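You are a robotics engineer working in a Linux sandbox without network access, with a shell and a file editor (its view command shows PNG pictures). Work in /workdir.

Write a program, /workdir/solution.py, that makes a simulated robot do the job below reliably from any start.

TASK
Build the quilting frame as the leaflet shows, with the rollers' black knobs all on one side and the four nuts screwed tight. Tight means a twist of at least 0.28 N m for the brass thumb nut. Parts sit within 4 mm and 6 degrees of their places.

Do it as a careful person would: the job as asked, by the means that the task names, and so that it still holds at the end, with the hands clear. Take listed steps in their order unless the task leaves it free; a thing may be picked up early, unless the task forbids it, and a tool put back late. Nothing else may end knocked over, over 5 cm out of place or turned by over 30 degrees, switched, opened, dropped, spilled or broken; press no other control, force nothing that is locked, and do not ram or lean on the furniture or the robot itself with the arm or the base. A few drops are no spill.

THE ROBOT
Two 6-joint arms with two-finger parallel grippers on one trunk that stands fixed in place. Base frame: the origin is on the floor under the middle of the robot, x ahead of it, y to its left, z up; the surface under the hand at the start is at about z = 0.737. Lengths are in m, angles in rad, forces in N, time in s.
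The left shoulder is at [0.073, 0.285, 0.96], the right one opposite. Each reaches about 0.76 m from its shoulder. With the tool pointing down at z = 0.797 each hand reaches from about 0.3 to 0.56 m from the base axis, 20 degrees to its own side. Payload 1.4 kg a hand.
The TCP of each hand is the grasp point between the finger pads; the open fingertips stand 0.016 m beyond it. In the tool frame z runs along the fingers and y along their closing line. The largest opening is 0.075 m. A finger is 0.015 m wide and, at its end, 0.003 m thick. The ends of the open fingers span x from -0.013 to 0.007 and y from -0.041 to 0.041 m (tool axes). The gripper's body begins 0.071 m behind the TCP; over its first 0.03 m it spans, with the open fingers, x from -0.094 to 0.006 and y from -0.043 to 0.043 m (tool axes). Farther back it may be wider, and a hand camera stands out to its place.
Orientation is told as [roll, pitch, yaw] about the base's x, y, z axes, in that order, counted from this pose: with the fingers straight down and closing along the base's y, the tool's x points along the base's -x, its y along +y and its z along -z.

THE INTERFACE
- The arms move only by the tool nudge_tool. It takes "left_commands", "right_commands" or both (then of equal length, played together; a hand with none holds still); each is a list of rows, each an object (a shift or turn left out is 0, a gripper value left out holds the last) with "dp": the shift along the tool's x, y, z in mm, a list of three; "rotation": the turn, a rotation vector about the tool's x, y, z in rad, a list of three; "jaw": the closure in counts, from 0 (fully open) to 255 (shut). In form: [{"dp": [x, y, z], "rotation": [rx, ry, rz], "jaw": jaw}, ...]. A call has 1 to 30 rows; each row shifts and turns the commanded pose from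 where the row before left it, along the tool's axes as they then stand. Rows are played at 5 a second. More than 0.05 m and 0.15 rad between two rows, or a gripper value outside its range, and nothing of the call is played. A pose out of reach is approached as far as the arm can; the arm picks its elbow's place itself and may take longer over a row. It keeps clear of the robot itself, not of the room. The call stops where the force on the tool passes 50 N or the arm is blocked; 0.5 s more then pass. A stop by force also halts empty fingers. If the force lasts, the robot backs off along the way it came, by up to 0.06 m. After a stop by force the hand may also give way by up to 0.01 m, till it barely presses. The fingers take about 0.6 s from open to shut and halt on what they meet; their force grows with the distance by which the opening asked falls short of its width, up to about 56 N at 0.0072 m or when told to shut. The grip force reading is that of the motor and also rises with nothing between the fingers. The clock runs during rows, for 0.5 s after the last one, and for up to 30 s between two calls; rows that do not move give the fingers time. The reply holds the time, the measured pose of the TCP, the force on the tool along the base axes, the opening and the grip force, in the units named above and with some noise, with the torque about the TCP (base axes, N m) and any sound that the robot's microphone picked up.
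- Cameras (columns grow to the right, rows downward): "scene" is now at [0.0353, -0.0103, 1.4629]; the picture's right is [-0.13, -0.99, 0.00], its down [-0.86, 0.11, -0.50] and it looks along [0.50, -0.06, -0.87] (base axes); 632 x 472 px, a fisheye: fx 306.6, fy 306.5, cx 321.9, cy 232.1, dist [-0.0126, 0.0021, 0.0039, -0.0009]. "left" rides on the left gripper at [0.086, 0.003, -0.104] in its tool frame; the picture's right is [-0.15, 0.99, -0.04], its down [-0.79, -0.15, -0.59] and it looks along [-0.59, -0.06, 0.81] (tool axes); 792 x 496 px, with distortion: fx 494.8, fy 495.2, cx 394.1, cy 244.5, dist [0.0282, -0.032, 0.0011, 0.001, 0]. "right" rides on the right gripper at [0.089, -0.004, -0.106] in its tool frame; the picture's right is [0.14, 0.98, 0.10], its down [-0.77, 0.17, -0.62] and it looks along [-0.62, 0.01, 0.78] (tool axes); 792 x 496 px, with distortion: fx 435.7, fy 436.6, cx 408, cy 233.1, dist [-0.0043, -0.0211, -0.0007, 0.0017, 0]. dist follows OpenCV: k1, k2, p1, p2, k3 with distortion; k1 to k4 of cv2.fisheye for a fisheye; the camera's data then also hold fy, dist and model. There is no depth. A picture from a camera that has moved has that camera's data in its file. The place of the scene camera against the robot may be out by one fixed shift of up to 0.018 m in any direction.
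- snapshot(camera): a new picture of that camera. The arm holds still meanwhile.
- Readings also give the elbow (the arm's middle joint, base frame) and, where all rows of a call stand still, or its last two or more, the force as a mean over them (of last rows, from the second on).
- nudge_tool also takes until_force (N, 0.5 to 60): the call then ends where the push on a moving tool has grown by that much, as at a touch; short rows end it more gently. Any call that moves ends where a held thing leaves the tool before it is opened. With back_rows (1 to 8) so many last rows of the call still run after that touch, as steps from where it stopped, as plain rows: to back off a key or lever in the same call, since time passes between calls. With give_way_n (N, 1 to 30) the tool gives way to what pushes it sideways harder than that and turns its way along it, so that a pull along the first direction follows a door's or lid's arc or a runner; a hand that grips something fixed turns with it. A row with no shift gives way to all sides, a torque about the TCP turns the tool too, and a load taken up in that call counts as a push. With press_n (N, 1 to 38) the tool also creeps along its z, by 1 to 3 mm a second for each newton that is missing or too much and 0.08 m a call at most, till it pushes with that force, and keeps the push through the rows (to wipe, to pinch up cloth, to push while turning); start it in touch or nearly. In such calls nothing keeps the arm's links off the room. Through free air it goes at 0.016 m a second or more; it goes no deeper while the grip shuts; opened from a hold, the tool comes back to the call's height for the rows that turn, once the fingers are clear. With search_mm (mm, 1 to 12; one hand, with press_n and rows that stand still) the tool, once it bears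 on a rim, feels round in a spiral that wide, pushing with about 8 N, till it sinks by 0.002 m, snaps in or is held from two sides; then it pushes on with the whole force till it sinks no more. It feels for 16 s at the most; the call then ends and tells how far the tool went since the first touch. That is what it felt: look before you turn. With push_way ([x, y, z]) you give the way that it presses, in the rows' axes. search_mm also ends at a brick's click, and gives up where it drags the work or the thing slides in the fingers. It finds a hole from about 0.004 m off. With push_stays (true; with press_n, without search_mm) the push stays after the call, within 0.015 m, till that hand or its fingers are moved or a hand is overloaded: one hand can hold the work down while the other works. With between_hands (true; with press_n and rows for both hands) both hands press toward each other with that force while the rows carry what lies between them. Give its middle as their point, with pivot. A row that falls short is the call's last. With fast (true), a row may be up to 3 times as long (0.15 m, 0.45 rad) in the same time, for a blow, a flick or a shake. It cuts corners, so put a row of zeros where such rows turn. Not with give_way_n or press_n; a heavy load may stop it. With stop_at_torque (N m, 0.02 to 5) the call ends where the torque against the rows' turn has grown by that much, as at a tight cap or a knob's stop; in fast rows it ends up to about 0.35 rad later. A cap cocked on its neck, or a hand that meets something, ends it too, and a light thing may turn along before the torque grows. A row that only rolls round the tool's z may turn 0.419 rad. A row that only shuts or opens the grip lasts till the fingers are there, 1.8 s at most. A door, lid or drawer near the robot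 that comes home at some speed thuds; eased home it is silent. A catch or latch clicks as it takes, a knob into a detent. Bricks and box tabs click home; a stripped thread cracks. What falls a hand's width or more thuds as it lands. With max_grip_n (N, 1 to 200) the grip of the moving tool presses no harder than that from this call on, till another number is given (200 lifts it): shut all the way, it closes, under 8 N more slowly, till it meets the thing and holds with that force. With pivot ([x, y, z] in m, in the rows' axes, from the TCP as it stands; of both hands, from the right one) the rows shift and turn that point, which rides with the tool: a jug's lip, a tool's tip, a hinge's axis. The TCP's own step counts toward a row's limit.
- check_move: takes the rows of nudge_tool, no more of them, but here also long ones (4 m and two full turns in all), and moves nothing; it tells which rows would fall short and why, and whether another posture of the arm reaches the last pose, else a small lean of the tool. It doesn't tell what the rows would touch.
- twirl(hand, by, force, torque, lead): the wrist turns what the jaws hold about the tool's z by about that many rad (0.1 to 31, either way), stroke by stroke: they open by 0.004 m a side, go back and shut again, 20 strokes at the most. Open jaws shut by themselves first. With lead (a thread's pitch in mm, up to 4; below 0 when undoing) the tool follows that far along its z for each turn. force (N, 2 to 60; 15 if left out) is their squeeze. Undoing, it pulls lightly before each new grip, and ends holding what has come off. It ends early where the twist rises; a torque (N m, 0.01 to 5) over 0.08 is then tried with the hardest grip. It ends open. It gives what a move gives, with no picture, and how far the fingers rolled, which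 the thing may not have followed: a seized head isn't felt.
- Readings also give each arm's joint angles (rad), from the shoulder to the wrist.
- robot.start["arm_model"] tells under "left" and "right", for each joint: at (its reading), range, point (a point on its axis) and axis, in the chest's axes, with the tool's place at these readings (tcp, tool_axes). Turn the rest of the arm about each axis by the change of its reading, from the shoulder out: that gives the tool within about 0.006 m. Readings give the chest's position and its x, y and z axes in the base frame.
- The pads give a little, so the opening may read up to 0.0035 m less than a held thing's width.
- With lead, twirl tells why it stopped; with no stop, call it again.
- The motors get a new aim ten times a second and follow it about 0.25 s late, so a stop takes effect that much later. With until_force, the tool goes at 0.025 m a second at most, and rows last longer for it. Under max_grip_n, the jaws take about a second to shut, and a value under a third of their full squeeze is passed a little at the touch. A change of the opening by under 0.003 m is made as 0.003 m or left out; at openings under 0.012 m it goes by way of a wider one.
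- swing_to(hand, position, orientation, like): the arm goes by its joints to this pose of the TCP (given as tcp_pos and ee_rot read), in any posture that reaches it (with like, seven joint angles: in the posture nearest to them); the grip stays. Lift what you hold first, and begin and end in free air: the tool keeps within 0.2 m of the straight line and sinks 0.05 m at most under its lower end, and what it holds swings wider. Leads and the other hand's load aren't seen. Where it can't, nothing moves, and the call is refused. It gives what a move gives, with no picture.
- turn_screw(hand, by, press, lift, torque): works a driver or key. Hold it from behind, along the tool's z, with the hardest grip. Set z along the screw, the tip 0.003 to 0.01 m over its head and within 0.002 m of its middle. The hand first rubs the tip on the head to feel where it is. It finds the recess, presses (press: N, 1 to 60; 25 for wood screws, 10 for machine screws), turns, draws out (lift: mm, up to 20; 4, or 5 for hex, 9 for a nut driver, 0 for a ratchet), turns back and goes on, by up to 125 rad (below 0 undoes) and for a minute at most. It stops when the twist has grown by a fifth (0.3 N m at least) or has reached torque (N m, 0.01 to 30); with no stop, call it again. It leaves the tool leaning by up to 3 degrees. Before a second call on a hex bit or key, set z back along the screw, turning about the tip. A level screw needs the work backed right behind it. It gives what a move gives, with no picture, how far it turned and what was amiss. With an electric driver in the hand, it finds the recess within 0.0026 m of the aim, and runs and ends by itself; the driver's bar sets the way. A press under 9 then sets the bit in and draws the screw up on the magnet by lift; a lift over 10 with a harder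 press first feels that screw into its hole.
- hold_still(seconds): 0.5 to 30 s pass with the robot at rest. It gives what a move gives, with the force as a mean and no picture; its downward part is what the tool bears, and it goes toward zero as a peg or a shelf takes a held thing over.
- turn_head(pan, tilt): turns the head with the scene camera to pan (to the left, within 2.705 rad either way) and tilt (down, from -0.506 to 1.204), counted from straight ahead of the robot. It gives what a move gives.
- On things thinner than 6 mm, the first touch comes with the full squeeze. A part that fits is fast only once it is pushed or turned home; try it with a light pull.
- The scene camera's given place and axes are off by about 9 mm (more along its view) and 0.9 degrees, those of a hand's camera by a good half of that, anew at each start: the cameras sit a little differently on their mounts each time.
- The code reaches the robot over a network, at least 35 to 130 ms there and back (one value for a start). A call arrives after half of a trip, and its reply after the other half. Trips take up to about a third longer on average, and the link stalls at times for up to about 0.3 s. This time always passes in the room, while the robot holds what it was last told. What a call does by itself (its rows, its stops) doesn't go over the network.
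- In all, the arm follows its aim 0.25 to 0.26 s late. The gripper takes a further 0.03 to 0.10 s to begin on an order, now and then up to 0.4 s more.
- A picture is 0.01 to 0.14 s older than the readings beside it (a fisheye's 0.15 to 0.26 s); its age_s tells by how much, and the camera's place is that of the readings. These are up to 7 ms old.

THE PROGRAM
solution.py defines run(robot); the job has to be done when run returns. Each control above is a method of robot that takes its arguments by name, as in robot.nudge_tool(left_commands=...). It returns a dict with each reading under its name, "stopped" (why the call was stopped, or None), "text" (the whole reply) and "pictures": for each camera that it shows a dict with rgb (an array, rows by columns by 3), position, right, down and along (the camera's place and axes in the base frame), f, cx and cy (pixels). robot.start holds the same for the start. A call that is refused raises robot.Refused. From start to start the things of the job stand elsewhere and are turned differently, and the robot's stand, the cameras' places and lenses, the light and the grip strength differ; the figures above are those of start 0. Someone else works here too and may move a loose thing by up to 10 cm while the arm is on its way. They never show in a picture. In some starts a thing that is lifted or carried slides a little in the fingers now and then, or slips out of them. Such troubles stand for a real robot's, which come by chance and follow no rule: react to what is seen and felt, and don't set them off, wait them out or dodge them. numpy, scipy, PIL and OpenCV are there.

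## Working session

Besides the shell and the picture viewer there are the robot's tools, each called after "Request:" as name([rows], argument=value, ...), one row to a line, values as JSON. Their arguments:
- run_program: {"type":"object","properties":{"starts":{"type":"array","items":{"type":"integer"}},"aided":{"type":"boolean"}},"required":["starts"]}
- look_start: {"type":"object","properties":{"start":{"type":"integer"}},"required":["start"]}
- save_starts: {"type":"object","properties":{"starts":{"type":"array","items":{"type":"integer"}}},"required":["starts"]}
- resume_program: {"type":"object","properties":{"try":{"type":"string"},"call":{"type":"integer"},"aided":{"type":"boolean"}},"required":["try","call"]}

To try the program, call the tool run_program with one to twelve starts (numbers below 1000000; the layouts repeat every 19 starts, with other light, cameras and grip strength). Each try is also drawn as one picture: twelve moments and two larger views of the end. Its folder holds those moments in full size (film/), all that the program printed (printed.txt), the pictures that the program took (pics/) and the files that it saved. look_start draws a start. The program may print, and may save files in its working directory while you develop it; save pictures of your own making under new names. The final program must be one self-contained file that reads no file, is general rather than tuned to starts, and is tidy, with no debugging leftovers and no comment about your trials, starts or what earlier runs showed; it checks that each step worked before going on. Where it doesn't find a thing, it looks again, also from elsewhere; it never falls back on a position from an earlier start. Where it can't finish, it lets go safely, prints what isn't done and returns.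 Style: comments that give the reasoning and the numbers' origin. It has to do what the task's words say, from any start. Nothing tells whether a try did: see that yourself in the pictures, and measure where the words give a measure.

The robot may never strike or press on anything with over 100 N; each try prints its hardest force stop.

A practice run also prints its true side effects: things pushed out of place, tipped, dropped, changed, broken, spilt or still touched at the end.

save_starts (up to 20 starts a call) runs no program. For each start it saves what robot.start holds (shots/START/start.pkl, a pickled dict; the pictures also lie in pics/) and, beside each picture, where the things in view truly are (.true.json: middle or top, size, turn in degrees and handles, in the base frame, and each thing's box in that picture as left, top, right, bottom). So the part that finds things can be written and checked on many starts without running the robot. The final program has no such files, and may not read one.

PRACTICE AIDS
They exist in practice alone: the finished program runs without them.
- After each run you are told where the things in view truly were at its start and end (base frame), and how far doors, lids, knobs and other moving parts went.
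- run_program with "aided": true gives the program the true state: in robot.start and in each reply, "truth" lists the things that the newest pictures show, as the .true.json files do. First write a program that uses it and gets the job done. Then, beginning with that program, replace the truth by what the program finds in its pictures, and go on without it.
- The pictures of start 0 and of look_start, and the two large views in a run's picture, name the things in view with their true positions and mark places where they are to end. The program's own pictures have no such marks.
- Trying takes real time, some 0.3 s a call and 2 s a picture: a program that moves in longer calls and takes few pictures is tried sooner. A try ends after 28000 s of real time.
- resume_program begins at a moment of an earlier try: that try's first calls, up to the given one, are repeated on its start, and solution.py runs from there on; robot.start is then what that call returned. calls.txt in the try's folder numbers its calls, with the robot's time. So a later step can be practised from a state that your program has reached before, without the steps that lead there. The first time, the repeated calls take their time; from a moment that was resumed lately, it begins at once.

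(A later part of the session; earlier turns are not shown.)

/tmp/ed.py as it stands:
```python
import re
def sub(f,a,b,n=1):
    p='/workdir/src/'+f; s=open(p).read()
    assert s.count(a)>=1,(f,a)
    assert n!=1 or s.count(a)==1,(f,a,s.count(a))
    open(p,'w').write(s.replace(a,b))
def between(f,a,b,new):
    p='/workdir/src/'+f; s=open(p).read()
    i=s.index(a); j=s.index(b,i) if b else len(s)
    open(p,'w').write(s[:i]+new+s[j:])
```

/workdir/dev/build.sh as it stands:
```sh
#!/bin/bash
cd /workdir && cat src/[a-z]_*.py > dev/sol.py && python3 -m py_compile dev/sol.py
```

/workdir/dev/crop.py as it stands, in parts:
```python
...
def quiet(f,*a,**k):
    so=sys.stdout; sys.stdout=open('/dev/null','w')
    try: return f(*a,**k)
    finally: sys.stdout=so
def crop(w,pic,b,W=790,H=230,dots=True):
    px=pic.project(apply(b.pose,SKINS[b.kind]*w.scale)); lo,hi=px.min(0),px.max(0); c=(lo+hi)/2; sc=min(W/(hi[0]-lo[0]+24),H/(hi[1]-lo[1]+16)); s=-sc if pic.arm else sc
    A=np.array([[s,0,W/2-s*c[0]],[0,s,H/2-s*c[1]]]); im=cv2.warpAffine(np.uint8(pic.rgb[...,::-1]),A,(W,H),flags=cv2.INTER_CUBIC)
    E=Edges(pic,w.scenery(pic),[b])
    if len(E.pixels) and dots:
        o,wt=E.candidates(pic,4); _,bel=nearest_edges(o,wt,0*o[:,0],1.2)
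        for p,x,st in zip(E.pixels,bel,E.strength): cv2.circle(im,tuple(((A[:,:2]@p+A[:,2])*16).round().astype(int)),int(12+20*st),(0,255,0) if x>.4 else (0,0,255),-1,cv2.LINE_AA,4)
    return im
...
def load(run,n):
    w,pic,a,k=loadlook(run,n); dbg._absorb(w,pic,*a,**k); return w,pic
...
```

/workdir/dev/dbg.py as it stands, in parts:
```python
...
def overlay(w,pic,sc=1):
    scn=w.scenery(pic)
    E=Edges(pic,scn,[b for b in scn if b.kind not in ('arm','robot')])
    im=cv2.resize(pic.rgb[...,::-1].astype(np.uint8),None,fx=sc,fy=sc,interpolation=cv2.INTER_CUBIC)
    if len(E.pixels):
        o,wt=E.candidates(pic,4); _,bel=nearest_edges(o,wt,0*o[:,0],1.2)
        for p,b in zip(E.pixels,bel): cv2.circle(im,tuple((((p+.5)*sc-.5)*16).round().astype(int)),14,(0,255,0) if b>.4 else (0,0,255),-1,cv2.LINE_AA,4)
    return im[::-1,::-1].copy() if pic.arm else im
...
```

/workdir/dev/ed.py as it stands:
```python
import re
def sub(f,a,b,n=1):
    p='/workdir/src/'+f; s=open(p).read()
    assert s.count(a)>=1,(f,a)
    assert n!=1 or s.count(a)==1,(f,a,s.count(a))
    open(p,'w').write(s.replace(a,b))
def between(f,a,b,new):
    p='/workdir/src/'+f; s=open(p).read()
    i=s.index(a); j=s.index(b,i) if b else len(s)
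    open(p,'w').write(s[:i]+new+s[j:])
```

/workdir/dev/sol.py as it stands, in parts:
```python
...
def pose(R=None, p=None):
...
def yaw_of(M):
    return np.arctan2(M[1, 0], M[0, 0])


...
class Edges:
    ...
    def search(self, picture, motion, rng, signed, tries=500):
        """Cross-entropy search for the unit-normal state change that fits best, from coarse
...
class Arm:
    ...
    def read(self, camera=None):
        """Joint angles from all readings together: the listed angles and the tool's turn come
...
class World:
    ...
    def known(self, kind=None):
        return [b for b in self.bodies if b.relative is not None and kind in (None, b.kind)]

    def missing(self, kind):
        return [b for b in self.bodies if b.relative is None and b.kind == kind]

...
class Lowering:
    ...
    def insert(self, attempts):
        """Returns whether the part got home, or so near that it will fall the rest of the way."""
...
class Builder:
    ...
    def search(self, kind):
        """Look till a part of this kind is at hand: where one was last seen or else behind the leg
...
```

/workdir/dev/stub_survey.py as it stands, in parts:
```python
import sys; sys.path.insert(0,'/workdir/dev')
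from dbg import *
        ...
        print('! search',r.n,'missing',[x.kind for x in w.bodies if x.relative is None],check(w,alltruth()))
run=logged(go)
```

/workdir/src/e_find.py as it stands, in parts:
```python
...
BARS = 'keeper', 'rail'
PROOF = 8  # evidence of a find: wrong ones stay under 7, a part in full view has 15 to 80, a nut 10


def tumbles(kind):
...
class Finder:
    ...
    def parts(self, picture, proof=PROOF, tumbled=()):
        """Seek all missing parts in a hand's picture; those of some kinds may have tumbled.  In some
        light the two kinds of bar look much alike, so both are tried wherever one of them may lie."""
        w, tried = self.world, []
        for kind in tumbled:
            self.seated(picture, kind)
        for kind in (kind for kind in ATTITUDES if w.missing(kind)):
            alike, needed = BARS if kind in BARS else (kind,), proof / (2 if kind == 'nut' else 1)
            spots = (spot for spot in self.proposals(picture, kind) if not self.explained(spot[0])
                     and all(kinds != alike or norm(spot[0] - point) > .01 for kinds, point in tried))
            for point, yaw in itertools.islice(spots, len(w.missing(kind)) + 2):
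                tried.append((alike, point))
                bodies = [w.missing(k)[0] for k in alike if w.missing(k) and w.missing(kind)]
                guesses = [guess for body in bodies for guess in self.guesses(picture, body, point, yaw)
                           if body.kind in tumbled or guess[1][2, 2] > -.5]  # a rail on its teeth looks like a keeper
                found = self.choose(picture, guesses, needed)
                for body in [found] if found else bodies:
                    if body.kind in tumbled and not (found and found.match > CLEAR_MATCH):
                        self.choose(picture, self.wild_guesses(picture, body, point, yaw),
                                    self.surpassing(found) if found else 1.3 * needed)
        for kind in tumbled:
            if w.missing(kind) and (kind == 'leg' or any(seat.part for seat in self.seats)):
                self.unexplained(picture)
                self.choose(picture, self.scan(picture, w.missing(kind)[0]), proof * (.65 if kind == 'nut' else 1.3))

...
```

View /tmp/m.png

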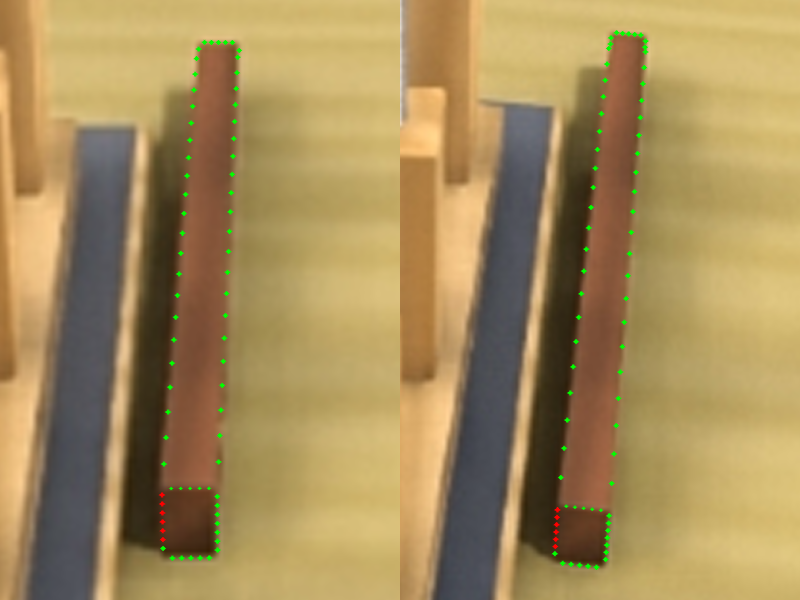

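```bash
cd /workdir && python3 - <<'EOF'
import re,glob
for f in sorted(glob.glob('runs/0[23]*/log.txt')):
    if int(f[5:8])<21: continue
    for l in open(f,errors='ignore'):
        m=re.search(r'try keeper \[(.*?)\] \[(.*?), (.*?), (.*?)\] (\w+)',l)
        if m and float(m[2])>.5 and 3<float(m[4])<10 and m[5]=='True': print(f[5:-8],l.strip()[11:])
EOF
```

```text
029_start133 [0.22, -0.27] [0.89, 42.5, 9.97] True
029_start133 [0.22, -0.27] [0.77, 31.8, 5.76] True
029_start134 [0.44, -0.2] [0.85, 44.0, 7.06] True
029_start141 [0.44, -0.34] [0.82, 57.0, 8.13] True
029_start142 [0.59, -0.31] [0.72, 71.33, 4.69] True
029_start142 [0.58, -0.31] [0.72, 71.33, 4.68] True
029_start142 [0.58, -0.31] [0.72, 71.33, 4.35] True
029_start142 [0.59, -0.31] [0.8, 39.7, 5.14] True
029_start142 [0.58, -0.18] [0.82, 20.94, 3.69] True
029_start142 [0.45, -0.13] [0.89, 35.0, 6.51] True
029_start142 [0.45, -0.12] [0.87, 34.0, 5.71] True
029_start142 [0.46, -0.13] [0.87, 37.0, 6.46] True
029_start142 [0.46, -0.12] [0.87, 32.0, 5.56] True
029_start142 [0.45, -0.12] [0.87, 39.0, 6.61] True
030_start133 [0.22, -0.27] [0.77, 31.8, 5.55] True
032_start142 [0.59, -0.314, 0.757] [0.74, 71.33, 5.48] True
032_start142 [0.583, -0.315, 0.752] [0.82, 35.88, 4.7] True
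039_start322 [0.4, -0.278, 0.749] [0.77, 86.1, 5.89] True
039_start327 [0.449, -0.299, 0.761] [0.73, 44.5, 4.04] True
039_start331 [0.559, -0.46, 0.755] [0.74, 8.6, 5.38] True
039_start332 [0.592, -0.322, 0.758] [0.72, 41.35, 5.21] True
039_start332 [0.586, -0.317, 0.757] [0.75, 71.33, 6.0] True
039_start332 [0.59, -0.319, 0.757] [0.74, 54.99, 6.01] True
039_start332 [0.588, -0.317, 0.757] [0.76, 71.33, 6.76] True
039_start332 [0.585, -0.317, 0.756] [0.75, 69.34, 6.49] True
039_start332 [0.585, -0.317, 0.766] [0.76, 69.37, 6.49] True
039_start332 [0.589, -0.319, 0.756] [0.75, 71.33, 6.58] True
039_start332 [0.589, -0.319, 0.766] [0.76, 71.35, 6.61] True
039_start332 [0.351, -0.559, 0.762] [0.55, 68.85, 5.39] True
```

```bash
cd /workdir && python3 - <<'EOF'
import re,glob
for f in sorted(glob.glob('runs/0[23]*/log.txt')):
    if int(f[5:8])<21: continue
    L=open(f,errors='ignore').read().split('\n')
    for i,l in enumerate(L):
        m=re.search(r'try rail \[(.*?)\] \[(.*?), (.*?), (.*?)\] (\w+)',l)
        if m and float(m[2])>.5 and 4<float(m[4])<10 and m[5]=='True':
            near=[re.search(r'try rail \[(.*?)\] \[(.*?), (.*?), (.*?)\] (\w+)',x) for x in L[i-3:i+4]]
            if max(float(x[4]) for x in near if x)<12: print(f[5:-8],l.strip()[9:])
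EOF
```

```text
029_start118 [0.73, -0.16] [0.7, 27.3, 9.77] True
031_start118 [0.73, -0.16] [0.67, 25.15, 6.04] True
039_start332 [0.644, 0.173, 0.767] [0.69, 5.53, 4.14] True
```

```bash
cd /workdir && cat > /tmp/e.py <<'EOF'
import sys; sys.path.insert(0,'/workdir/dev')
from ed import *
sub('e_find.py','''PROOF = 8  # evidence of a find: wrong ones stay under 7, a part in full view has 15 to 80, a nut 10
''','''PROOF = 8  # evidence of a find: wrong ones stay under 7, a part in full view has 15 to 80
FEW_EDGES = dict(nut=.5, keeper=.7)  # but a nut has only 10, and a keeper bar on its edge 12
''')
sub('e_find.py',"proof / (2 if kind == 'nut' else 1)","proof * FEW_EDGES.get(kind, 1)")
EOF
python3 /tmp/e.py && dev/build.sh && sed -i "s/^run=logged(go)/    b.stand_back(); b.link.call('turn_head',pan=2.6,tilt=-.4)\nrun=logged(go)/" dev/stub_survey.py && cp dev/stub_survey.py solution.py
```

```text
(no output)
```

Request:
run_program(starts=[335,336,337,338,339,340,341,342,343,346,347,351], aided=true)

```text
start 335: the program ran to its end; ended at 73 s after 28 calls; force stops 0; side effects: none; picture: runs/040_start335/film.png
truly, at the start (base frame, m): frame leg middle [0.433, -0.317, 0.819], turned 92.0 degrees; frame leg middle [0.5, -0.314, 0.819], turned 92.0 degrees; frame leg middle [0.567, -0.312, 0.819], turned 92.0 degrees; frame leg middle [0.633, -0.309, 0.819], turned -173.0 degrees; notched rail middle [0.51, 0.267, 0.763], turned -177.0 degrees; notched rail middle [0.584, -0.134, 0.763], turned 170.0 degrees; quilt roller middle [0.506, 0.439, 0.769], turned 2.0 degrees; quilt roller middle [0.508, 0.382, 0.769], turned 2.0 degrees; quilt roller middle [0.511, 0.325, 0.769], turned 2.0 degrees; keeper bar middle [0.552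, -0.214, 0.758], turned -2.0 degrees; keeper bar middle [0.516, -0.26, 0.758], turned -14.0 degrees; brass thumb nut middle [0.409, 0.124, 0.758], turned -15.0 degrees; brass thumb nut middle [0.417, 0.08, 0.758], turned -77.0 degrees; brass thumb nut middle [0.401, 0.001, 0.758], turned 47.0 degrees; brass thumb nut middle [0.418, -0.055, 0.758], turned -47.0 degrees; project board middle [0.52, 0.062, 0.758], turned -88.0 degrees
truly, at the end (base frame, m): frame leg middle [0.433, -0.317, 0.819], turned 92.0 degrees; frame leg middle [0.5, -0.314, 0.819], turned 92.0 degrees; frame leg middle [0.633, -0.309, 0.819], turned -173.0 degrees; notched rail middle [0.51, 0.267, 0.763], turned -177.0 degrees; notched rail middle [0.584, -0.134, 0.763], turned 170.0 degrees; quilt roller middle [0.506, 0.439, 0.769], turned 2.0 degrees; quilt roller middle [0.508, 0.382, 0.769], turned 2.0 degrees; quilt roller middle [0.511, 0.325, 0.769], turned 2.0 degrees; keeper bar middle [0.552, -0.214, 0.758], turned -2.0 degrees; keeper bar middle [0.516, -0.26, 0.758], turned -14.0 degrees; brass thumb nut middle [0.409, 0.124, 0.758], turned -15.0 degrees; brass thumb nut middle [0.417, 0.08, 0.758], turned -77.0 degrees; brass thumb nut middle [0.401, 0.001, 0.758], turned 47.0 degrees; brass thumb nut middle [0.418, -0.055, 0.758], turned -47.0 degrees
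! survey 25 missing [] []
real 64 s, cpu 19 s

start 336: the program ran to its end; ended at 77 s after 30 calls; force stops 0; side effects: none; picture: runs/040_start336/film.png
truly, at the start (base frame, m): frame leg middle [0.388, -0.258, 0.824], turned 91.0 degrees; frame leg middle [0.458, -0.257, 0.824], turned 91.0 degrees; frame leg middle [0.527, -0.255, 0.824], turned 91.0 degrees; frame leg middle [0.596, -0.253, 0.824], turned 91.0 degrees; notched rail middle [0.498, 0.354, 0.766], turned -170.0 degrees; notched rail middle [0.334, -0.094, 0.766], turned 100.0 degrees; quilt roller middle [0.475, 0.528, 0.771], turned 1.0 degrees; quilt roller middle [0.476, 0.469, 0.771], turned 1.0 degrees; quilt roller middle [0.478, 0.409, 0.771], turned 1.0 degrees; keeper bar middle [0.492, -0.12, 0.76], turned -178.0 degrees; keeper bar middle [0.483, -0.176, 0.76], turned 169.0 degrees; brass thumb nut middle [0.351, 0.222, 0.761], turned -112.0 degrees; brass thumb nut middle [0.37, 0.182, 0.761], turned 72.0 degrees; brass thumb nut middle [0.383, 0.094, 0.761], turned -150.0 degrees; brass thumb nut middle [0.372, 0.052, 0.761], turned -160.0 degrees; project board middle [0.484, 0.136, 0.761], turned -89.0 degrees
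truly, at the end (base frame, m): frame leg middle [0.388, -0.258, 0.824], turned 91.0 degrees; frame leg middle [0.458, -0.257, 0.824], turned 91.0 degrees; frame leg middle [0.527, -0.255, 0.824], turned 91.0 degrees; notched rail middle [0.498, 0.354, 0.766], turned -170.0 degrees; notched rail middle [0.334, -0.094, 0.766], turned 100.0 degrees; quilt roller middle [0.476, 0.469, 0.771], turned 1.0 degrees; quilt roller middle [0.478, 0.409, 0.771], turned 1.0 degrees; keeper bar middle [0.492, -0.12, 0.76], turned -178.0 degrees; keeper bar middle [0.483, -0.176, 0.76], turned 169.0 degrees; brass thumb nut middle [0.351, 0.222, 0.761], turned -112.0 degrees; brass thumb nut middle [0.37, 0.182, 0.761], turned 72.0 degrees; brass thumb nut middle [0.383, 0.094, 0.761], turned -150.0 degrees; brass thumb nut middle [0.372, 0.052, 0.761], turned -160.0 degrees
! survey 27 missing [] []
real 70 s, cpu 15 s

start 337: the program ran to its end; ended at 92 s after 35 calls; force stops 0; side effects: none; picture: runs/040_start337/film.png
truly, at the start (base frame, m): frame leg middle [0.376, -0.34, 0.826], turned 173.0 degrees; frame leg middle [0.441, -0.343, 0.826], turned 87.0 degrees; frame leg middle [0.507, -0.346, 0.826], turned 87.0 degrees; frame leg middle [0.573, -0.349, 0.826], turned 87.0 degrees; notched rail middle [0.519, 0.239, 0.77], turned 175.0 degrees; notched rail middle [0.491, -0.156, 0.77], turned 170.0 degrees; quilt roller middle [0.509, 0.401, 0.776], turned -3.0 degrees; quilt roller middle [0.507, 0.344, 0.776], turned -3.0 degrees; quilt roller middle [0.504, 0.288, 0.776], turned -3.0 degrees; keeper bar middle [0.41, -0.201, 0.764], turned 0.0 degrees; keeper bar middle [0.593, -0.248, 0.764], turned -2.0 degrees; brass thumb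 nut middle [0.376, 0.114, 0.765], turned 55.0 degrees; brass thumb nut middle [0.375, 0.069, 0.765], turned 38.0 degrees; brass thumb nut middle [0.367, 0.017, 0.765], turned -92.0 degrees; brass thumb nut middle [0.388, -0.071, 0.765], turned 114.0 degrees; project board middle [0.492, 0.027, 0.765], turned -93.0 degrees
truly, at the end (base frame, m): frame leg middle [0.376, -0.34, 0.826], turned 173.0 degrees; frame leg middle [0.441, -0.343, 0.826], turned 87.0 degrees; frame leg middle [0.507, -0.346, 0.826], turned 87.0 degrees; frame leg middle [0.573, -0.349, 0.826], turned 87.0 degrees; notched rail middle [0.519, 0.239, 0.77], turned 175.0 degrees; notched rail middle [0.491, -0.156, 0.77], turned 170.0 degrees; quilt roller middle [0.509, 0.401, 0.776], turned -3.0 degrees; quilt roller middle [0.507, 0.344, 0.776], turned -3.0 degrees; quilt roller middle [0.504, 0.288, 0.776], turned -3.0 degrees; keeper bar middle [0.593, -0.248, 0.764], turned -2.0 degrees; brass thumb nut middle [0.376, 0.114, 0.765], turned 55.0 degrees; brass thumb nut middle [0.375, 0.069, 0.765], turned 38.0 degrees; brass thumb nut middle [0.367, 0.017, 0.765], turned -92.0 degrees; brass thumb nut middle [0.388, -0.071, 0.765], turned 114.0 degrees
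! survey 32 missing [] []
real 89 s, cpu 23 s

start 338: the program ran to its end; ended at 70 s after 30 calls; force stops 0; side effects: none; picture: runs/040_start338/film.png
truly, at the start (base frame, m): frame leg middle [0.398, -0.257, 0.814], turned 89.0 degrees; frame leg middle [0.465, -0.258, 0.814], turned 180.0 degrees; frame leg middle [0.532, -0.26, 0.814], turned 92.0 degrees; frame leg middle [0.599, -0.261, 0.814], turned 89.0 degrees; notched rail middle [0.469, 0.352, 0.757], turned -2.0 degrees; notched rail middle [0.433, -0.079, 0.757], turned 8.0 degrees; quilt roller middle [0.514, 0.498, 0.763], turned -1.0 degrees; quilt roller middle [0.513, 0.441, 0.763], turned -1.0 degrees; quilt roller middle [0.511, 0.383, 0.763], turned -1.0 degrees; keeper bar middle [0.552, -0.128, 0.752], turned 178.0 degrees; keeper bar middle [0.528, -0.2, 0.752], turned -174.0 degrees; brass thumb nut middle [0.369, 0.214, 0.753], turned 158.0 degrees; brass thumb nut middle [0.407, 0.146, 0.753], turned 132.0 degrees; brass thumb nut middle [0.398, 0.106, 0.753], turned -30.0 degrees; brass thumb nut middle [0.4, 0.009, 0.753], turned -21.0 degrees
truly, at the end (base frame, m): notched rail middle [0.469, 0.352, 0.757], turned -2.0 degrees; quilt roller middle [0.514, 0.498, 0.763], turned -1.0 degrees; quilt roller middle [0.513, 0.441, 0.763], turned -1.0 degrees; quilt roller middle [0.511, 0.383, 0.763], turned -1.0 degrees; brass thumb nut middle [0.407, 0.146, 0.753], turned 132.0 degrees; brass thumb nut middle [0.398, 0.106, 0.753], turned -30.0 degrees
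! survey 27 missing [] []
real 58 s, cpu 12 s

start 339: the program ran to its end; ended at 103 s after 34 calls; force stops 0; side effects: none; picture: runs/040_start339/film.png
truly, at the start (base frame, m): frame leg middle [0.305, -0.287, 0.824], turned 92.0 degrees; frame leg middle [0.374, -0.285, 0.824], turned 177.0 degrees; frame leg middle [0.443, -0.283, 0.824], turned 92.0 degrees; frame leg middle [0.512, -0.281, 0.824], turned -86.0 degrees; notched rail middle [0.406, 0.311, 0.766], turned -7.0 degrees; notched rail middle [0.224, 0.063, 0.762], turned 103.0 degrees; quilt roller middle [0.387, 0.494, 0.772], turned 2.0 degrees; quilt roller middle [0.389, 0.435, 0.772], turned 2.0 degrees; quilt roller middle [0.391, 0.376, 0.772], turned 2.0 degrees; keeper bar middle [0.288, -0.138, 0.76], turned 87.0 degrees; keeper bar middle [0.466, -0.191, 0.76], turned 31.0 degrees; brass thumb nut middle [0.28, 0.215, 0.761], turned 86.0 degrees; brass thumb nut middle [0.296, 0.133, 0.761], turned -63.0 degrees; brass thumb nut middle [0.294, 0.079, 0.761], turned 80.0 degrees; brass thumb nut middle [0.288, -0.021, 0.761], turned -90.0 degrees; project board middle [0.398, 0.104, 0.761], turned -88.0 degrees
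truly, at the end (base frame, m): frame leg middle [0.305, -0.287, 0.824], turned 92.0 degrees; frame leg middle [0.374, -0.285, 0.824], turned 177.0 degrees; frame leg middle [0.443, -0.283, 0.824], turned 92.0 degrees; frame leg middle [0.512, -0.281, 0.824], turned -86.0 degrees; notched rail middle [0.224, 0.063, 0.762], turned 103.0 degrees; keeper bar middle [0.288, -0.138, 0.76], turned 87.0 degrees; keeper bar middle [0.466, -0.191, 0.76], turned 31.0 degrees; brass thumb nut middle [0.28, 0.215, 0.761], turned 86.0 degrees; brass thumb nut middle [0.296, 0.133, 0.761], turned -63.0 degrees; brass thumb nut middle [0.294, 0.079, 0.761], turned 80.0 degrees; brass thumb nut middle [0.288, -0.021, 0.761], turned -90.0 degrees
! survey 31 missing [] []
real 92 s, cpu 20 s

start 340: the program ran to its end; ended at 66 s after 26 calls; force stops 0; side effects: none; picture: runs/040_start340/film.png
truly, at the start (base frame, m): frame leg middle [0.412, -0.373, 0.825], turned 98.0 degrees; frame leg middle [0.482, -0.368, 0.825], turned 94.0 degrees; frame leg middle [0.551, -0.364, 0.825], turned 94.0 degrees; frame leg middle [0.621, -0.359, 0.825], turned 94.0 degrees; notched rail middle [0.409, 0.23, 0.766], turned 15.0 degrees; notched rail middle [0.504, -0.18, 0.766], turned -176.0 degrees; quilt roller middle [0.464, 0.419, 0.772], turned 4.0 degrees; quilt roller middle [0.468, 0.359, 0.772], turned 4.0 degrees; quilt roller middle [0.472, 0.3, 0.772], turned 4.0 degrees; keeper bar middle [0.553, -0.224, 0.76], turned -176.0 degrees; keeper bar middle [0.547, -0.277, 0.76], turned 177.0 degrees; brass thumb nut middle [0.376, 0.125, 0.761], turned -142.0 degrees; brass thumb nut middle [0.35, 0.062, 0.761], turned -101.0 degrees; brass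 thumb nut middle [0.361, 0.003, 0.761], turned 127.0 degrees; brass thumb nut middle [0.388, -0.091, 0.761], turned -13.0 degrees; project board middle [0.49, 0.026, 0.761], turned -86.0 degrees
truly, at the end (base frame, m): frame leg middle [0.412, -0.373, 0.825], turned 98.0 degrees; frame leg middle [0.482, -0.368, 0.825], turned 94.0 degrees; frame leg middle [0.551, -0.364, 0.825], turned 94.0 degrees; frame leg middle [0.621, -0.359, 0.825], turned 94.0 degrees; notched rail middle [0.409, 0.23, 0.766], turned 15.0 degrees; notched rail middle [0.504, -0.18, 0.766], turned -176.0 degrees; quilt roller middle [0.464, 0.419, 0.772], turned 4.0 degrees; quilt roller middle [0.468, 0.359, 0.772], turned 4.0 degrees; quilt roller middle [0.472, 0.3, 0.772], turned 4.0 degrees; keeper bar middle [0.553, -0.224, 0.76], turned -176.0 degrees; keeper bar middle [0.547, -0.277, 0.76], turned 177.0 degrees; brass thumb nut middle [0.376, 0.125, 0.761], turned -142.0 degrees; brass thumb nut middle [0.35, 0.062, 0.761], turned -101.0 degrees; brass thumb nut middle [0.361, 0.003, 0.761], turned 127.0 degrees; brass thumb nut middle [0.388, -0.091, 0.761], turned -13.0 degrees
! survey 23 missing [] []
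real 65 s, cpu 13 s

start 341: the program ran to its end; ended at 73 s after 30 calls; force stops 0; side effects: none; picture: runs/040_start341/film.png
truly, at the start (base frame, m): frame leg middle [0.268, -0.311, 0.814], turned 84.0 degrees; frame leg middle [0.333, -0.318, 0.814], turned 169.0 degrees; frame leg middle [0.397, -0.325, 0.814], turned 173.0 degrees; frame leg middle [0.462, -0.332, 0.814], turned 84.0 degrees; notched rail middle [0.43, 0.256, 0.759], turned 169.0 degrees; notched rail middle [0.41, -0.164, 0.759], turned 168.0 degrees; quilt roller middle [0.442, 0.408, 0.764], turned -6.0 degrees; quilt roller middle [0.436, 0.353, 0.764], turned -6.0 degrees; quilt roller middle [0.43, 0.298, 0.764], turned -6.0 degrees; keeper bar middle [0.485, -0.235, 0.753], turned 174.0 degrees; keeper bar middle [0.383, -0.278, 0.753], turned -14.0 degrees; brass thumb nut middle [0.313, 0.144, 0.754], turned 176.0 degrees; brass thumb nut middle [0.301, 0.102, 0.754], turned 38.0 degrees; brass thumb nut middle [0.298, 0.046, 0.754], turned 7.0 degrees; brass thumb nut middle [0.281, -0.028, 0.754], turned -6.0 degrees; project board middle [0.403, 0.043, 0.754], turned -96.0 degrees
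truly, at the end (base frame, m): frame leg middle [0.268, -0.311, 0.814], turned 84.0 degrees; frame leg middle [0.333, -0.318, 0.814], turned 169.0 degrees; frame leg middle [0.397, -0.325, 0.814], turned 173.0 degrees; frame leg middle [0.462, -0.332, 0.814], turned 84.0 degrees; notched rail middle [0.43, 0.256, 0.759], turned 169.0 degrees; notched rail middle [0.41, -0.164, 0.759], turned 168.0 degrees; quilt roller middle [0.436, 0.353, 0.764], turned -6.0 degrees; quilt roller middle [0.43, 0.298, 0.764], turned -6.0 degrees; keeper bar middle [0.485, -0.235, 0.753], turned 174.0 degrees; keeper bar middle [0.383, -0.278, 0.753], turned -14.0 degrees; brass thumb nut middle [0.313, 0.144, 0.754], turned 176.0 degrees; brass thumb nut middle [0.301, 0.102, 0.754], turned 38.0 degrees; brass thumb nut middle [0.298, 0.046, 0.754], turned 7.0 degrees; brass thumb nut middle [0.281, -0.028, 0.754], turned -6.0 degrees
! survey 27 missing [] []
real 62 s, cpu 13 s

start 342: the program ran to its end; ended at 90 s after 33 calls; force stops 0; side effects: none; picture: runs/040_start342/film.png
truly, at the start (base frame, m): frame leg middle [0.249, -0.373, 0.814], turned 86.0 degrees; frame leg middle [0.315, -0.377, 0.814], turned 86.0 degrees; frame leg middle [0.382, -0.381, 0.814], turned 86.0 degrees; frame leg middle [0.448, -0.385, 0.814], turned 86.0 degrees; notched rail middle [0.416, 0.18, 0.758], turned 169.0 degrees; notched rail middle [0.461, -0.455, 0.748], turned 6.0 degrees; quilt roller middle [0.396, 0.37, 0.763], turned -4.0 degrees; quilt roller middle [0.392, 0.314, 0.763], turned -4.0 degrees; quilt roller middle [0.388, 0.257, 0.763], turned -4.0 degrees; keeper bar middle [0.396, -0.304, 0.752], turned 173.0 degrees; keeper bar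 middle [0.214, -0.274, 0.752], turned 89.0 degrees; brass thumb nut middle [0.271, 0.118, 0.753], turned -53.0 degrees; brass thumb nut middle [0.269, 0.058, 0.753], turned 61.0 degrees; brass thumb nut middle [0.267, -0.017, 0.753], turned 53.0 degrees; brass thumb nut middle [0.258, -0.114, 0.753], turned -17.0 degrees; project board middle [0.372, -0.005, 0.753], turned -94.0 degrees
truly, at the end (base frame, m): frame leg middle [0.249, -0.373, 0.814], turned 86.0 degrees; frame leg middle [0.315, -0.377, 0.814], turned 86.0 degrees; frame leg middle [0.382, -0.381, 0.814], turned 86.0 degrees; frame leg middle [0.448, -0.385, 0.814], turned 86.0 degrees; notched rail middle [0.416, 0.18, 0.758], turned 169.0 degrees; notched rail middle [0.461, -0.455, 0.748], turned 6.0 degrees; quilt roller middle [0.388, 0.257, 0.763], turned -4.0 degrees; keeper bar middle [0.396, -0.304, 0.752], turned 173.0 degrees; keeper bar middle [0.214, -0.274, 0.752], turned 89.0 degrees; brass thumb nut middle [0.271, 0.118, 0.753], turned -53.0 degrees; brass thumb nut middle [0.269, 0.058, 0.753], turned 61.0 degrees; brass thumb nut middle [0.267, -0.017, 0.753], turned 53.0 degrees; brass thumb nut middle [0.258, -0.114, 0.753], turned -17.0 degrees
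! survey 30 missing [] []
real 88 s, cpu 18 s

start 343: the program ran to its end; ended at 81 s after 30 calls; force stops 0; side effects: none; picture: runs/040_start343/film.png
truly, at the start (base frame, m): frame leg middle [0.441, -0.342, 0.809], turned -87.0 degrees; frame leg middle [0.509, -0.341, 0.809], turned 91.0 degrees; frame leg middle [0.578, -0.34, 0.809], turned 91.0 degrees; frame leg middle [0.646, -0.339, 0.809], turned 91.0 degrees; notched rail middle [0.477, 0.266, 0.752], turned 170.0 degrees; notched rail middle [0.722, -0.29, 0.742], turned 90.0 degrees; quilt roller middle [0.534, 0.434, 0.757], turned 1.0 degrees; quilt roller middle [0.534, 0.375, 0.757], turned 1.0 degrees; quilt roller middle [0.535, 0.316, 0.757], turned 1.0 degrees; keeper bar middle [0.448, -0.197, 0.746], turned 174.0 degrees; keeper bar middle [0.496, -0.295, 0.746], turned 176.0 degrees; brass thumb nut middle [0.422, 0.128, 0.747], turned 94.0 degrees; brass thumb nut middle [0.402, 0.09, 0.747], turned -103.0 degrees; brass thumb nut middle [0.428, -0.026, 0.747], turned -177.0 degrees; brass thumb nut middle [0.401, -0.063, 0.747], turned -74.0 degrees
truly, at the end (base frame, m): frame leg middle [0.441, -0.342, 0.809], turned -87.0 degrees; frame leg middle [0.509, -0.341, 0.809], turned 91.0 degrees; frame leg middle [0.578, -0.34, 0.809], turned 91.0 degrees; frame leg middle [0.646, -0.339, 0.809], turned 91.0 degrees; notched rail middle [0.477, 0.266, 0.752], turned 170.0 degrees; notched rail middle [0.722, -0.29, 0.742], turned 90.0 degrees; quilt roller middle [0.534, 0.434, 0.757], turned 1.0 degrees; quilt roller middle [0.534, 0.375, 0.757], turned 1.0 degrees; quilt roller middle [0.535, 0.316, 0.757], turned 1.0 degrees; keeper bar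 middle [0.496, -0.295, 0.746], turned 176.0 degrees; brass thumb nut middle [0.422, 0.128, 0.747], turned 94.0 degrees; brass thumb nut middle [0.402, 0.09, 0.747], turned -103.0 degrees; brass thumb nut middle [0.428, -0.026, 0.747], turned -177.0 degrees
! survey 27 missing [] []
real 73 s, cpu 14 s

start 346: the program ran to its end; ended at 79 s after 30 calls; force stops 0; side effects: none; picture: runs/040_start346/film.png
truly, at the start (base frame, m): frame leg middle [0.473, -0.389, 0.819], turned 95.0 degrees; frame leg middle [0.539, -0.383, 0.819], turned 95.0 degrees; frame leg middle [0.604, -0.378, 0.819], turned 95.0 degrees; notched rail middle [0.527, 0.178, 0.764], turned -165.0 degrees; notched rail middle [0.705, -0.039, 0.755], turned -85.0 degrees; quilt roller middle [0.511, 0.357, 0.77], turned 5.0 degrees; quilt roller middle [0.516, 0.301, 0.77], turned 5.0 degrees; quilt roller middle [0.52, 0.245, 0.77], turned 5.0 degrees; keeper bar middle [0.451, -0.298, 0.758], turned 174.0 degrees; keeper bar middle [0.625, -0.319, 0.758], turned 14.0 degrees; brass thumb nut middle [0.444, 0.072, 0.759], turned -146.0 degrees; brass thumb nut middle [0.437, -0.005, 0.759], turned 36.0 degrees; brass thumb nut middle [0.448, -0.049, 0.759], turned 68.0 degrees; brass thumb nut middle [0.453, -0.086, 0.759], turned -52.0 degrees; project board middle [0.541, -0.012, 0.759], turned -85.0 degrees; frame base middle [0.574, -0.01, 0.762], turned -85.0 degrees
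truly, at the end (base frame, m): frame leg middle [0.473, -0.389, 0.819], turned 95.0 degrees; frame leg middle [0.539, -0.383, 0.819], turned 95.0 degrees; frame leg middle [0.604, -0.378, 0.819], turned 95.0 degrees; frame leg middle [0.669, -0.373, 0.819], turned 95.0 degrees; notched rail middle [0.527, 0.178, 0.764], turned -165.0 degrees; notched rail middle [0.705, -0.039, 0.755], turned -85.0 degrees; quilt roller middle [0.511, 0.357, 0.77], turned 5.0 degrees; quilt roller middle [0.516, 0.301, 0.77], turned 5.0 degrees; quilt roller middle [0.52, 0.245, 0.77], turned 5.0 degrees; keeper bar middle [0.451, -0.298, 0.758], turned 174.0 degrees; keeper bar middle [0.625, -0.319, 0.758], turned 14.0 degrees; brass thumb nut middle [0.444, 0.072, 0.759], turned -146.0 degrees; brass thumb nut middle [0.437, -0.005, 0.759], turned 36.0 degrees; brass thumb nut middle [0.448, -0.049, 0.759], turned 68.0 degrees; brass thumb nut middle [0.453, -0.086, 0.759], turned -52.0 degrees
! survey 27 missing [] []
real 77 s, cpu 19 s

start 347: the program ran to its end; ended at 109 s after 42 calls; force stops 0; side effects: none; picture: runs/040_start347/film.png
truly, at the start (base frame, m): frame leg middle [0.391, -0.415, 0.824], turned -91.0 degrees; frame leg middle [0.459, -0.42, 0.824], turned 85.0 degrees; frame leg middle [0.526, -0.426, 0.824], turned 85.0 degrees; frame leg middle [0.593, -0.431, 0.824], turned 85.0 degrees; notched rail middle [0.341, 0.043, 0.756], turned 92.0 degrees; notched rail middle [0.446, -0.225, 0.768], turned -16.0 degrees; quilt roller middle [0.554, 0.337, 0.773], turned -5.0 degrees; quilt roller middle [0.55, 0.28, 0.773], turned -5.0 degrees; quilt roller middle [0.545, 0.222, 0.773], turned -5.0 degrees; keeper bar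 middle [0.503, -0.325, 0.762], turned 0.0 degrees; keeper bar middle [0.509, -0.377, 0.762], turned -173.0 degrees; brass thumb nut middle [0.427, 0.095, 0.763], turned -129.0 degrees; brass thumb nut middle [0.425, -0.019, 0.763], turned -15.0 degrees; brass thumb nut middle [0.407, -0.096, 0.763], turned 125.0 degrees; brass thumb nut middle [0.393, -0.147, 0.763], turned -16.0 degrees
truly, at the end (base frame, m): frame leg middle [0.391, -0.415, 0.824], turned -91.0 degrees; frame leg middle [0.459, -0.42, 0.824], turned 85.0 degrees; frame leg middle [0.526, -0.426, 0.824], turned 85.0 degrees; frame leg middle [0.593, -0.431, 0.824], turned 85.0 degrees; notched rail middle [0.341, 0.043, 0.756], turned 92.0 degrees; notched rail middle [0.446, -0.225, 0.768], turned -16.0 degrees; quilt roller middle [0.545, 0.222, 0.773], turned -5.0 degrees; keeper bar middle [0.503, -0.325, 0.762], turned 0.0 degrees; keeper bar middle [0.509, -0.377, 0.762], turned -173.0 degrees; brass thumb nut middle [0.427, 0.095, 0.763], turned -129.0 degrees; brass thumb nut middle [0.425, -0.019, 0.763], turned -15.0 degrees; brass thumb nut middle [0.407, -0.096, 0.763], turned 125.0 degrees; brass thumb nut middle [0.393, -0.147, 0.763], turned -16.0 degrees
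! survey 39 missing [] ['no rail']
real 83 s, cpu 25 s

start 351: the program ran to its end; ended at 64 s after 26 calls; force stops 0; side effects: none; picture: runs/040_start351/film.png
truly, at the start (base frame, m): frame leg middle [0.39, -0.275, 0.824], turned 87.0 degrees; frame leg middle [0.456, -0.278, 0.824], turned 87.0 degrees; frame leg middle [0.522, -0.281, 0.824], turned -89.0 degrees; frame leg middle [0.589, -0.284, 0.824], turned 87.0 degrees; notched rail middle [0.389, 0.323, 0.768], turned -11.0 degrees; notched rail middle [0.506, -0.12, 0.768], turned -16.0 degrees; quilt roller middle [0.526, 0.469, 0.774], turned -3.0 degrees; quilt roller middle [0.523, 0.412, 0.774], turned -3.0 degrees; quilt roller middle [0.52, 0.355, 0.774], turned -3.0 degrees; keeper bar middle [0.585, -0.19, 0.763], turned 20.0 degrees; keeper bar middle [0.575, -0.332, 0.757], turned 176.0 degrees; brass thumb nut middle [0.396, 0.189, 0.764], turned 78.0 degrees; brass thumb nut middle [0.408, 0.137, 0.764], turned 136.0 degrees; brass thumb nut middle [0.411, 0.065, 0.764], turned -166.0 degrees; brass thumb nut middle [0.396, 0.013, 0.764], turned -67.0 degrees
truly, at the end (base frame, m): notched rail middle [0.389, 0.323, 0.768], turned -11.0 degrees; quilt roller middle [0.526, 0.469, 0.774], turned -3.0 degrees; quilt roller middle [0.523, 0.412, 0.774], turned -3.0 degrees; quilt roller middle [0.52, 0.355, 0.774], turned -3.0 degrees; keeper bar middle [0.585, -0.19, 0.763], turned 20.0 degrees; keeper bar middle [0.575, -0.332, 0.757], turned 176.0 degrees; brass thumb nut middle [0.396, 0.189, 0.764], turned 78.0 degrees; brass thumb nut middle [0.408, 0.137, 0.764], turned 136.0 degrees; brass thumb nut middle [0.411, 0.065, 0.764], turned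 -166.0 degrees; brass thumb nut middle [0.396, 0.013, 0.764], turned -67.0 degrees
! survey 23 missing [] []
real 52 s, cpu 14 s
```

```bash
cd /workdir && grep -vE "try.*, -[0-9]{2}\.[0-9]+\]|try (nut|roller|keeper)" runs/040_start347/log.txt | cut -c1-150 | tail -24; cat > /tmp/a.py <<'EOF'
import sys; sys.path.insert(0,'/workdir/dev')
from crop import *
w,pic=load('040_start347',39)
for b in w.known('rail'): print(b.pose[:3,3]*1000,yaw_of(b.pose)/DEG,np.arccos(b.pose[2,2])/DEG,b.marks)
EOF
python3 /tmp/a.py
```

```text
  look #8 right cam 8.9mm 5.54deg s=0.9695 f=0.85 (0.3s)  boa0:0.73/111[ 4.1 -1.  12.8][ 0.  -0.  -0.5]
  look #10 right cam 2.3mm 0.74deg s=0.9613 f=0.87 (0.1s)  boa0:0.81/90[-0.2 -1.7  0.9][-0.   0.   0.4]
  look #14 left cam 11.4mm 2.55deg s=0.9580 f=0.87 (0.3s)  boa0:0.66/151[-4.   0.7 -2.9][ 0.  -0.   0.1]
  look #16 left cam 4.0mm 0.61deg s=0.9603 f=0.87 (0.1s)  boa0:0.72/323[-1.8  1.2  0.4][0.  0.  0.3]
  look #19 scene cam 1.8mm 0.13deg s=0.9606 f=0.00 (0.8s)  leg2:0.56/33 leg3:0.58/26
  look #21 right cam 0.4mm 0.22deg s=0.9613 f=0.86 (0.1s) 
         try rail [0.459, -0.22, 0.767] [0.86, 175.85, 49.94] True
         try rail [0.461, -0.22, 0.765] [0.67, 144.9, 8.93] True
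         try rail [0.461, -0.22, 0.765] [0.51, 148.1, -6.51] True
         try rail [0.397, -0.154, 0.767] [0.11, 165.6, -111.57] True
         try rail [0.398, -0.153, 0.765] [0.11, 153.45, -101.38] False
  look #25 left cam 1.5mm 0.46deg s=0.9615 f=0.86 (0.1s)  boa0:0.87/50[-1.3  1.   1.1][ 0.  -0.   0.1]
  look #27 left cam 1.2mm 0.45deg s=0.9610 f=0.84 (0.1s) 
  look #30 scene cam 0.8mm 0.05deg s=0.9609 f=0.00 (0.2s)  leg2:0.62/32 leg3:0.62/26 leg4:0.64/25
  look #32 left cam 0.4mm 0.09deg s=0.9615 f=0.84 (0.2s) 
         try rail [0.326, 0.036, 0.757] [0.45, 65.45, -7.91] True
         try rail [0.326, 0.036, 0.757] [0.51, 91.2, -1.02] True
  look #34 left cam 1.5mm 0.22deg s=0.9629 f=0.85 (0.1s)  boa0:0.86/161[ 0.7 -0.3 -0.7][-0. -0. -0.]
  look #37 scene cam 0.4mm 0.03deg s=0.9628 f=0.00 (0.2s)  leg2:0.61/34 leg3:0.62/27 leg4:0.63/24
  look #39 left cam 1.3mm 0.46deg s=0.9618 f=0.86 (0.2s) 
         try rail [0.33, 0.079, 0.757] [0.48, 33.75, -8.05] True
         try rail [0.33, 0.079, 0.757] [0.65, 39.9, 29.47] True
! survey 39 missing [] ['no rail']
[ 452.9 -220.1  768.7] 164.8195260331257 1.7075472925031877e-06 (np.float64(0.8576048271951416), np.float64(160.70000000000002), np.float64(54.20273209412855))
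```

```bash
cd /workdir && grep -A9 "look #39" runs/040_start347/log.txt | cut -c1-100; cat > /tmp/a.py <<'EOF'
import sys; sys.path.insert(0,'/workdir/dev')
from crop import *
w,pic=load('040_start347',39); F=w.builder.finder; m=w.missing('rail')[0]
quiet(F.parts,pic); b=m
print(b.pose[:3,3]*1000,yaw_of(b.pose)/DEG,np.arccos(b.pose[2,2])/DEG,b.marks)
w2,p2=load('040_start347',32)
cv2.imwrite('/tmp/m.png',np.vstack([np.hstack([overlay(w,pic),overlay(w2,p2)]),np.hstack([crop(w,pic,m,792,330),crop(w,pic,m,792,330,False)])]))
EOF
python3 /tmp/a.py
```

```text
  look #39 left cam 1.3mm 0.46deg s=0.9618 f=0.86 (0.2s) 
         try rail [0.302, -0.096, 0.759] [0.12, 77.9, -82.55] False
         try rail [0.302, -0.098, 0.757] [0.18, 36.0, -35.66] False
         try rail [0.302, -0.098, 0.757] [0.13, 33.9, -38.51] False
         try rail [0.33, 0.08, 0.759] [0.12, 86.8, -76.97] True
         try rail [0.33, 0.079, 0.757] [0.48, 33.75, -8.05] True
         try rail [0.33, 0.079, 0.757] [0.65, 39.9, 29.47] True
! survey 39 missing [] ['no rail']
[342.7  86.2 757.3] 92.62103630294466 90.0 (np.float64(0.6457729637440469), np.float64(39.900000000000006), np.float64(29.641278605350127))
```

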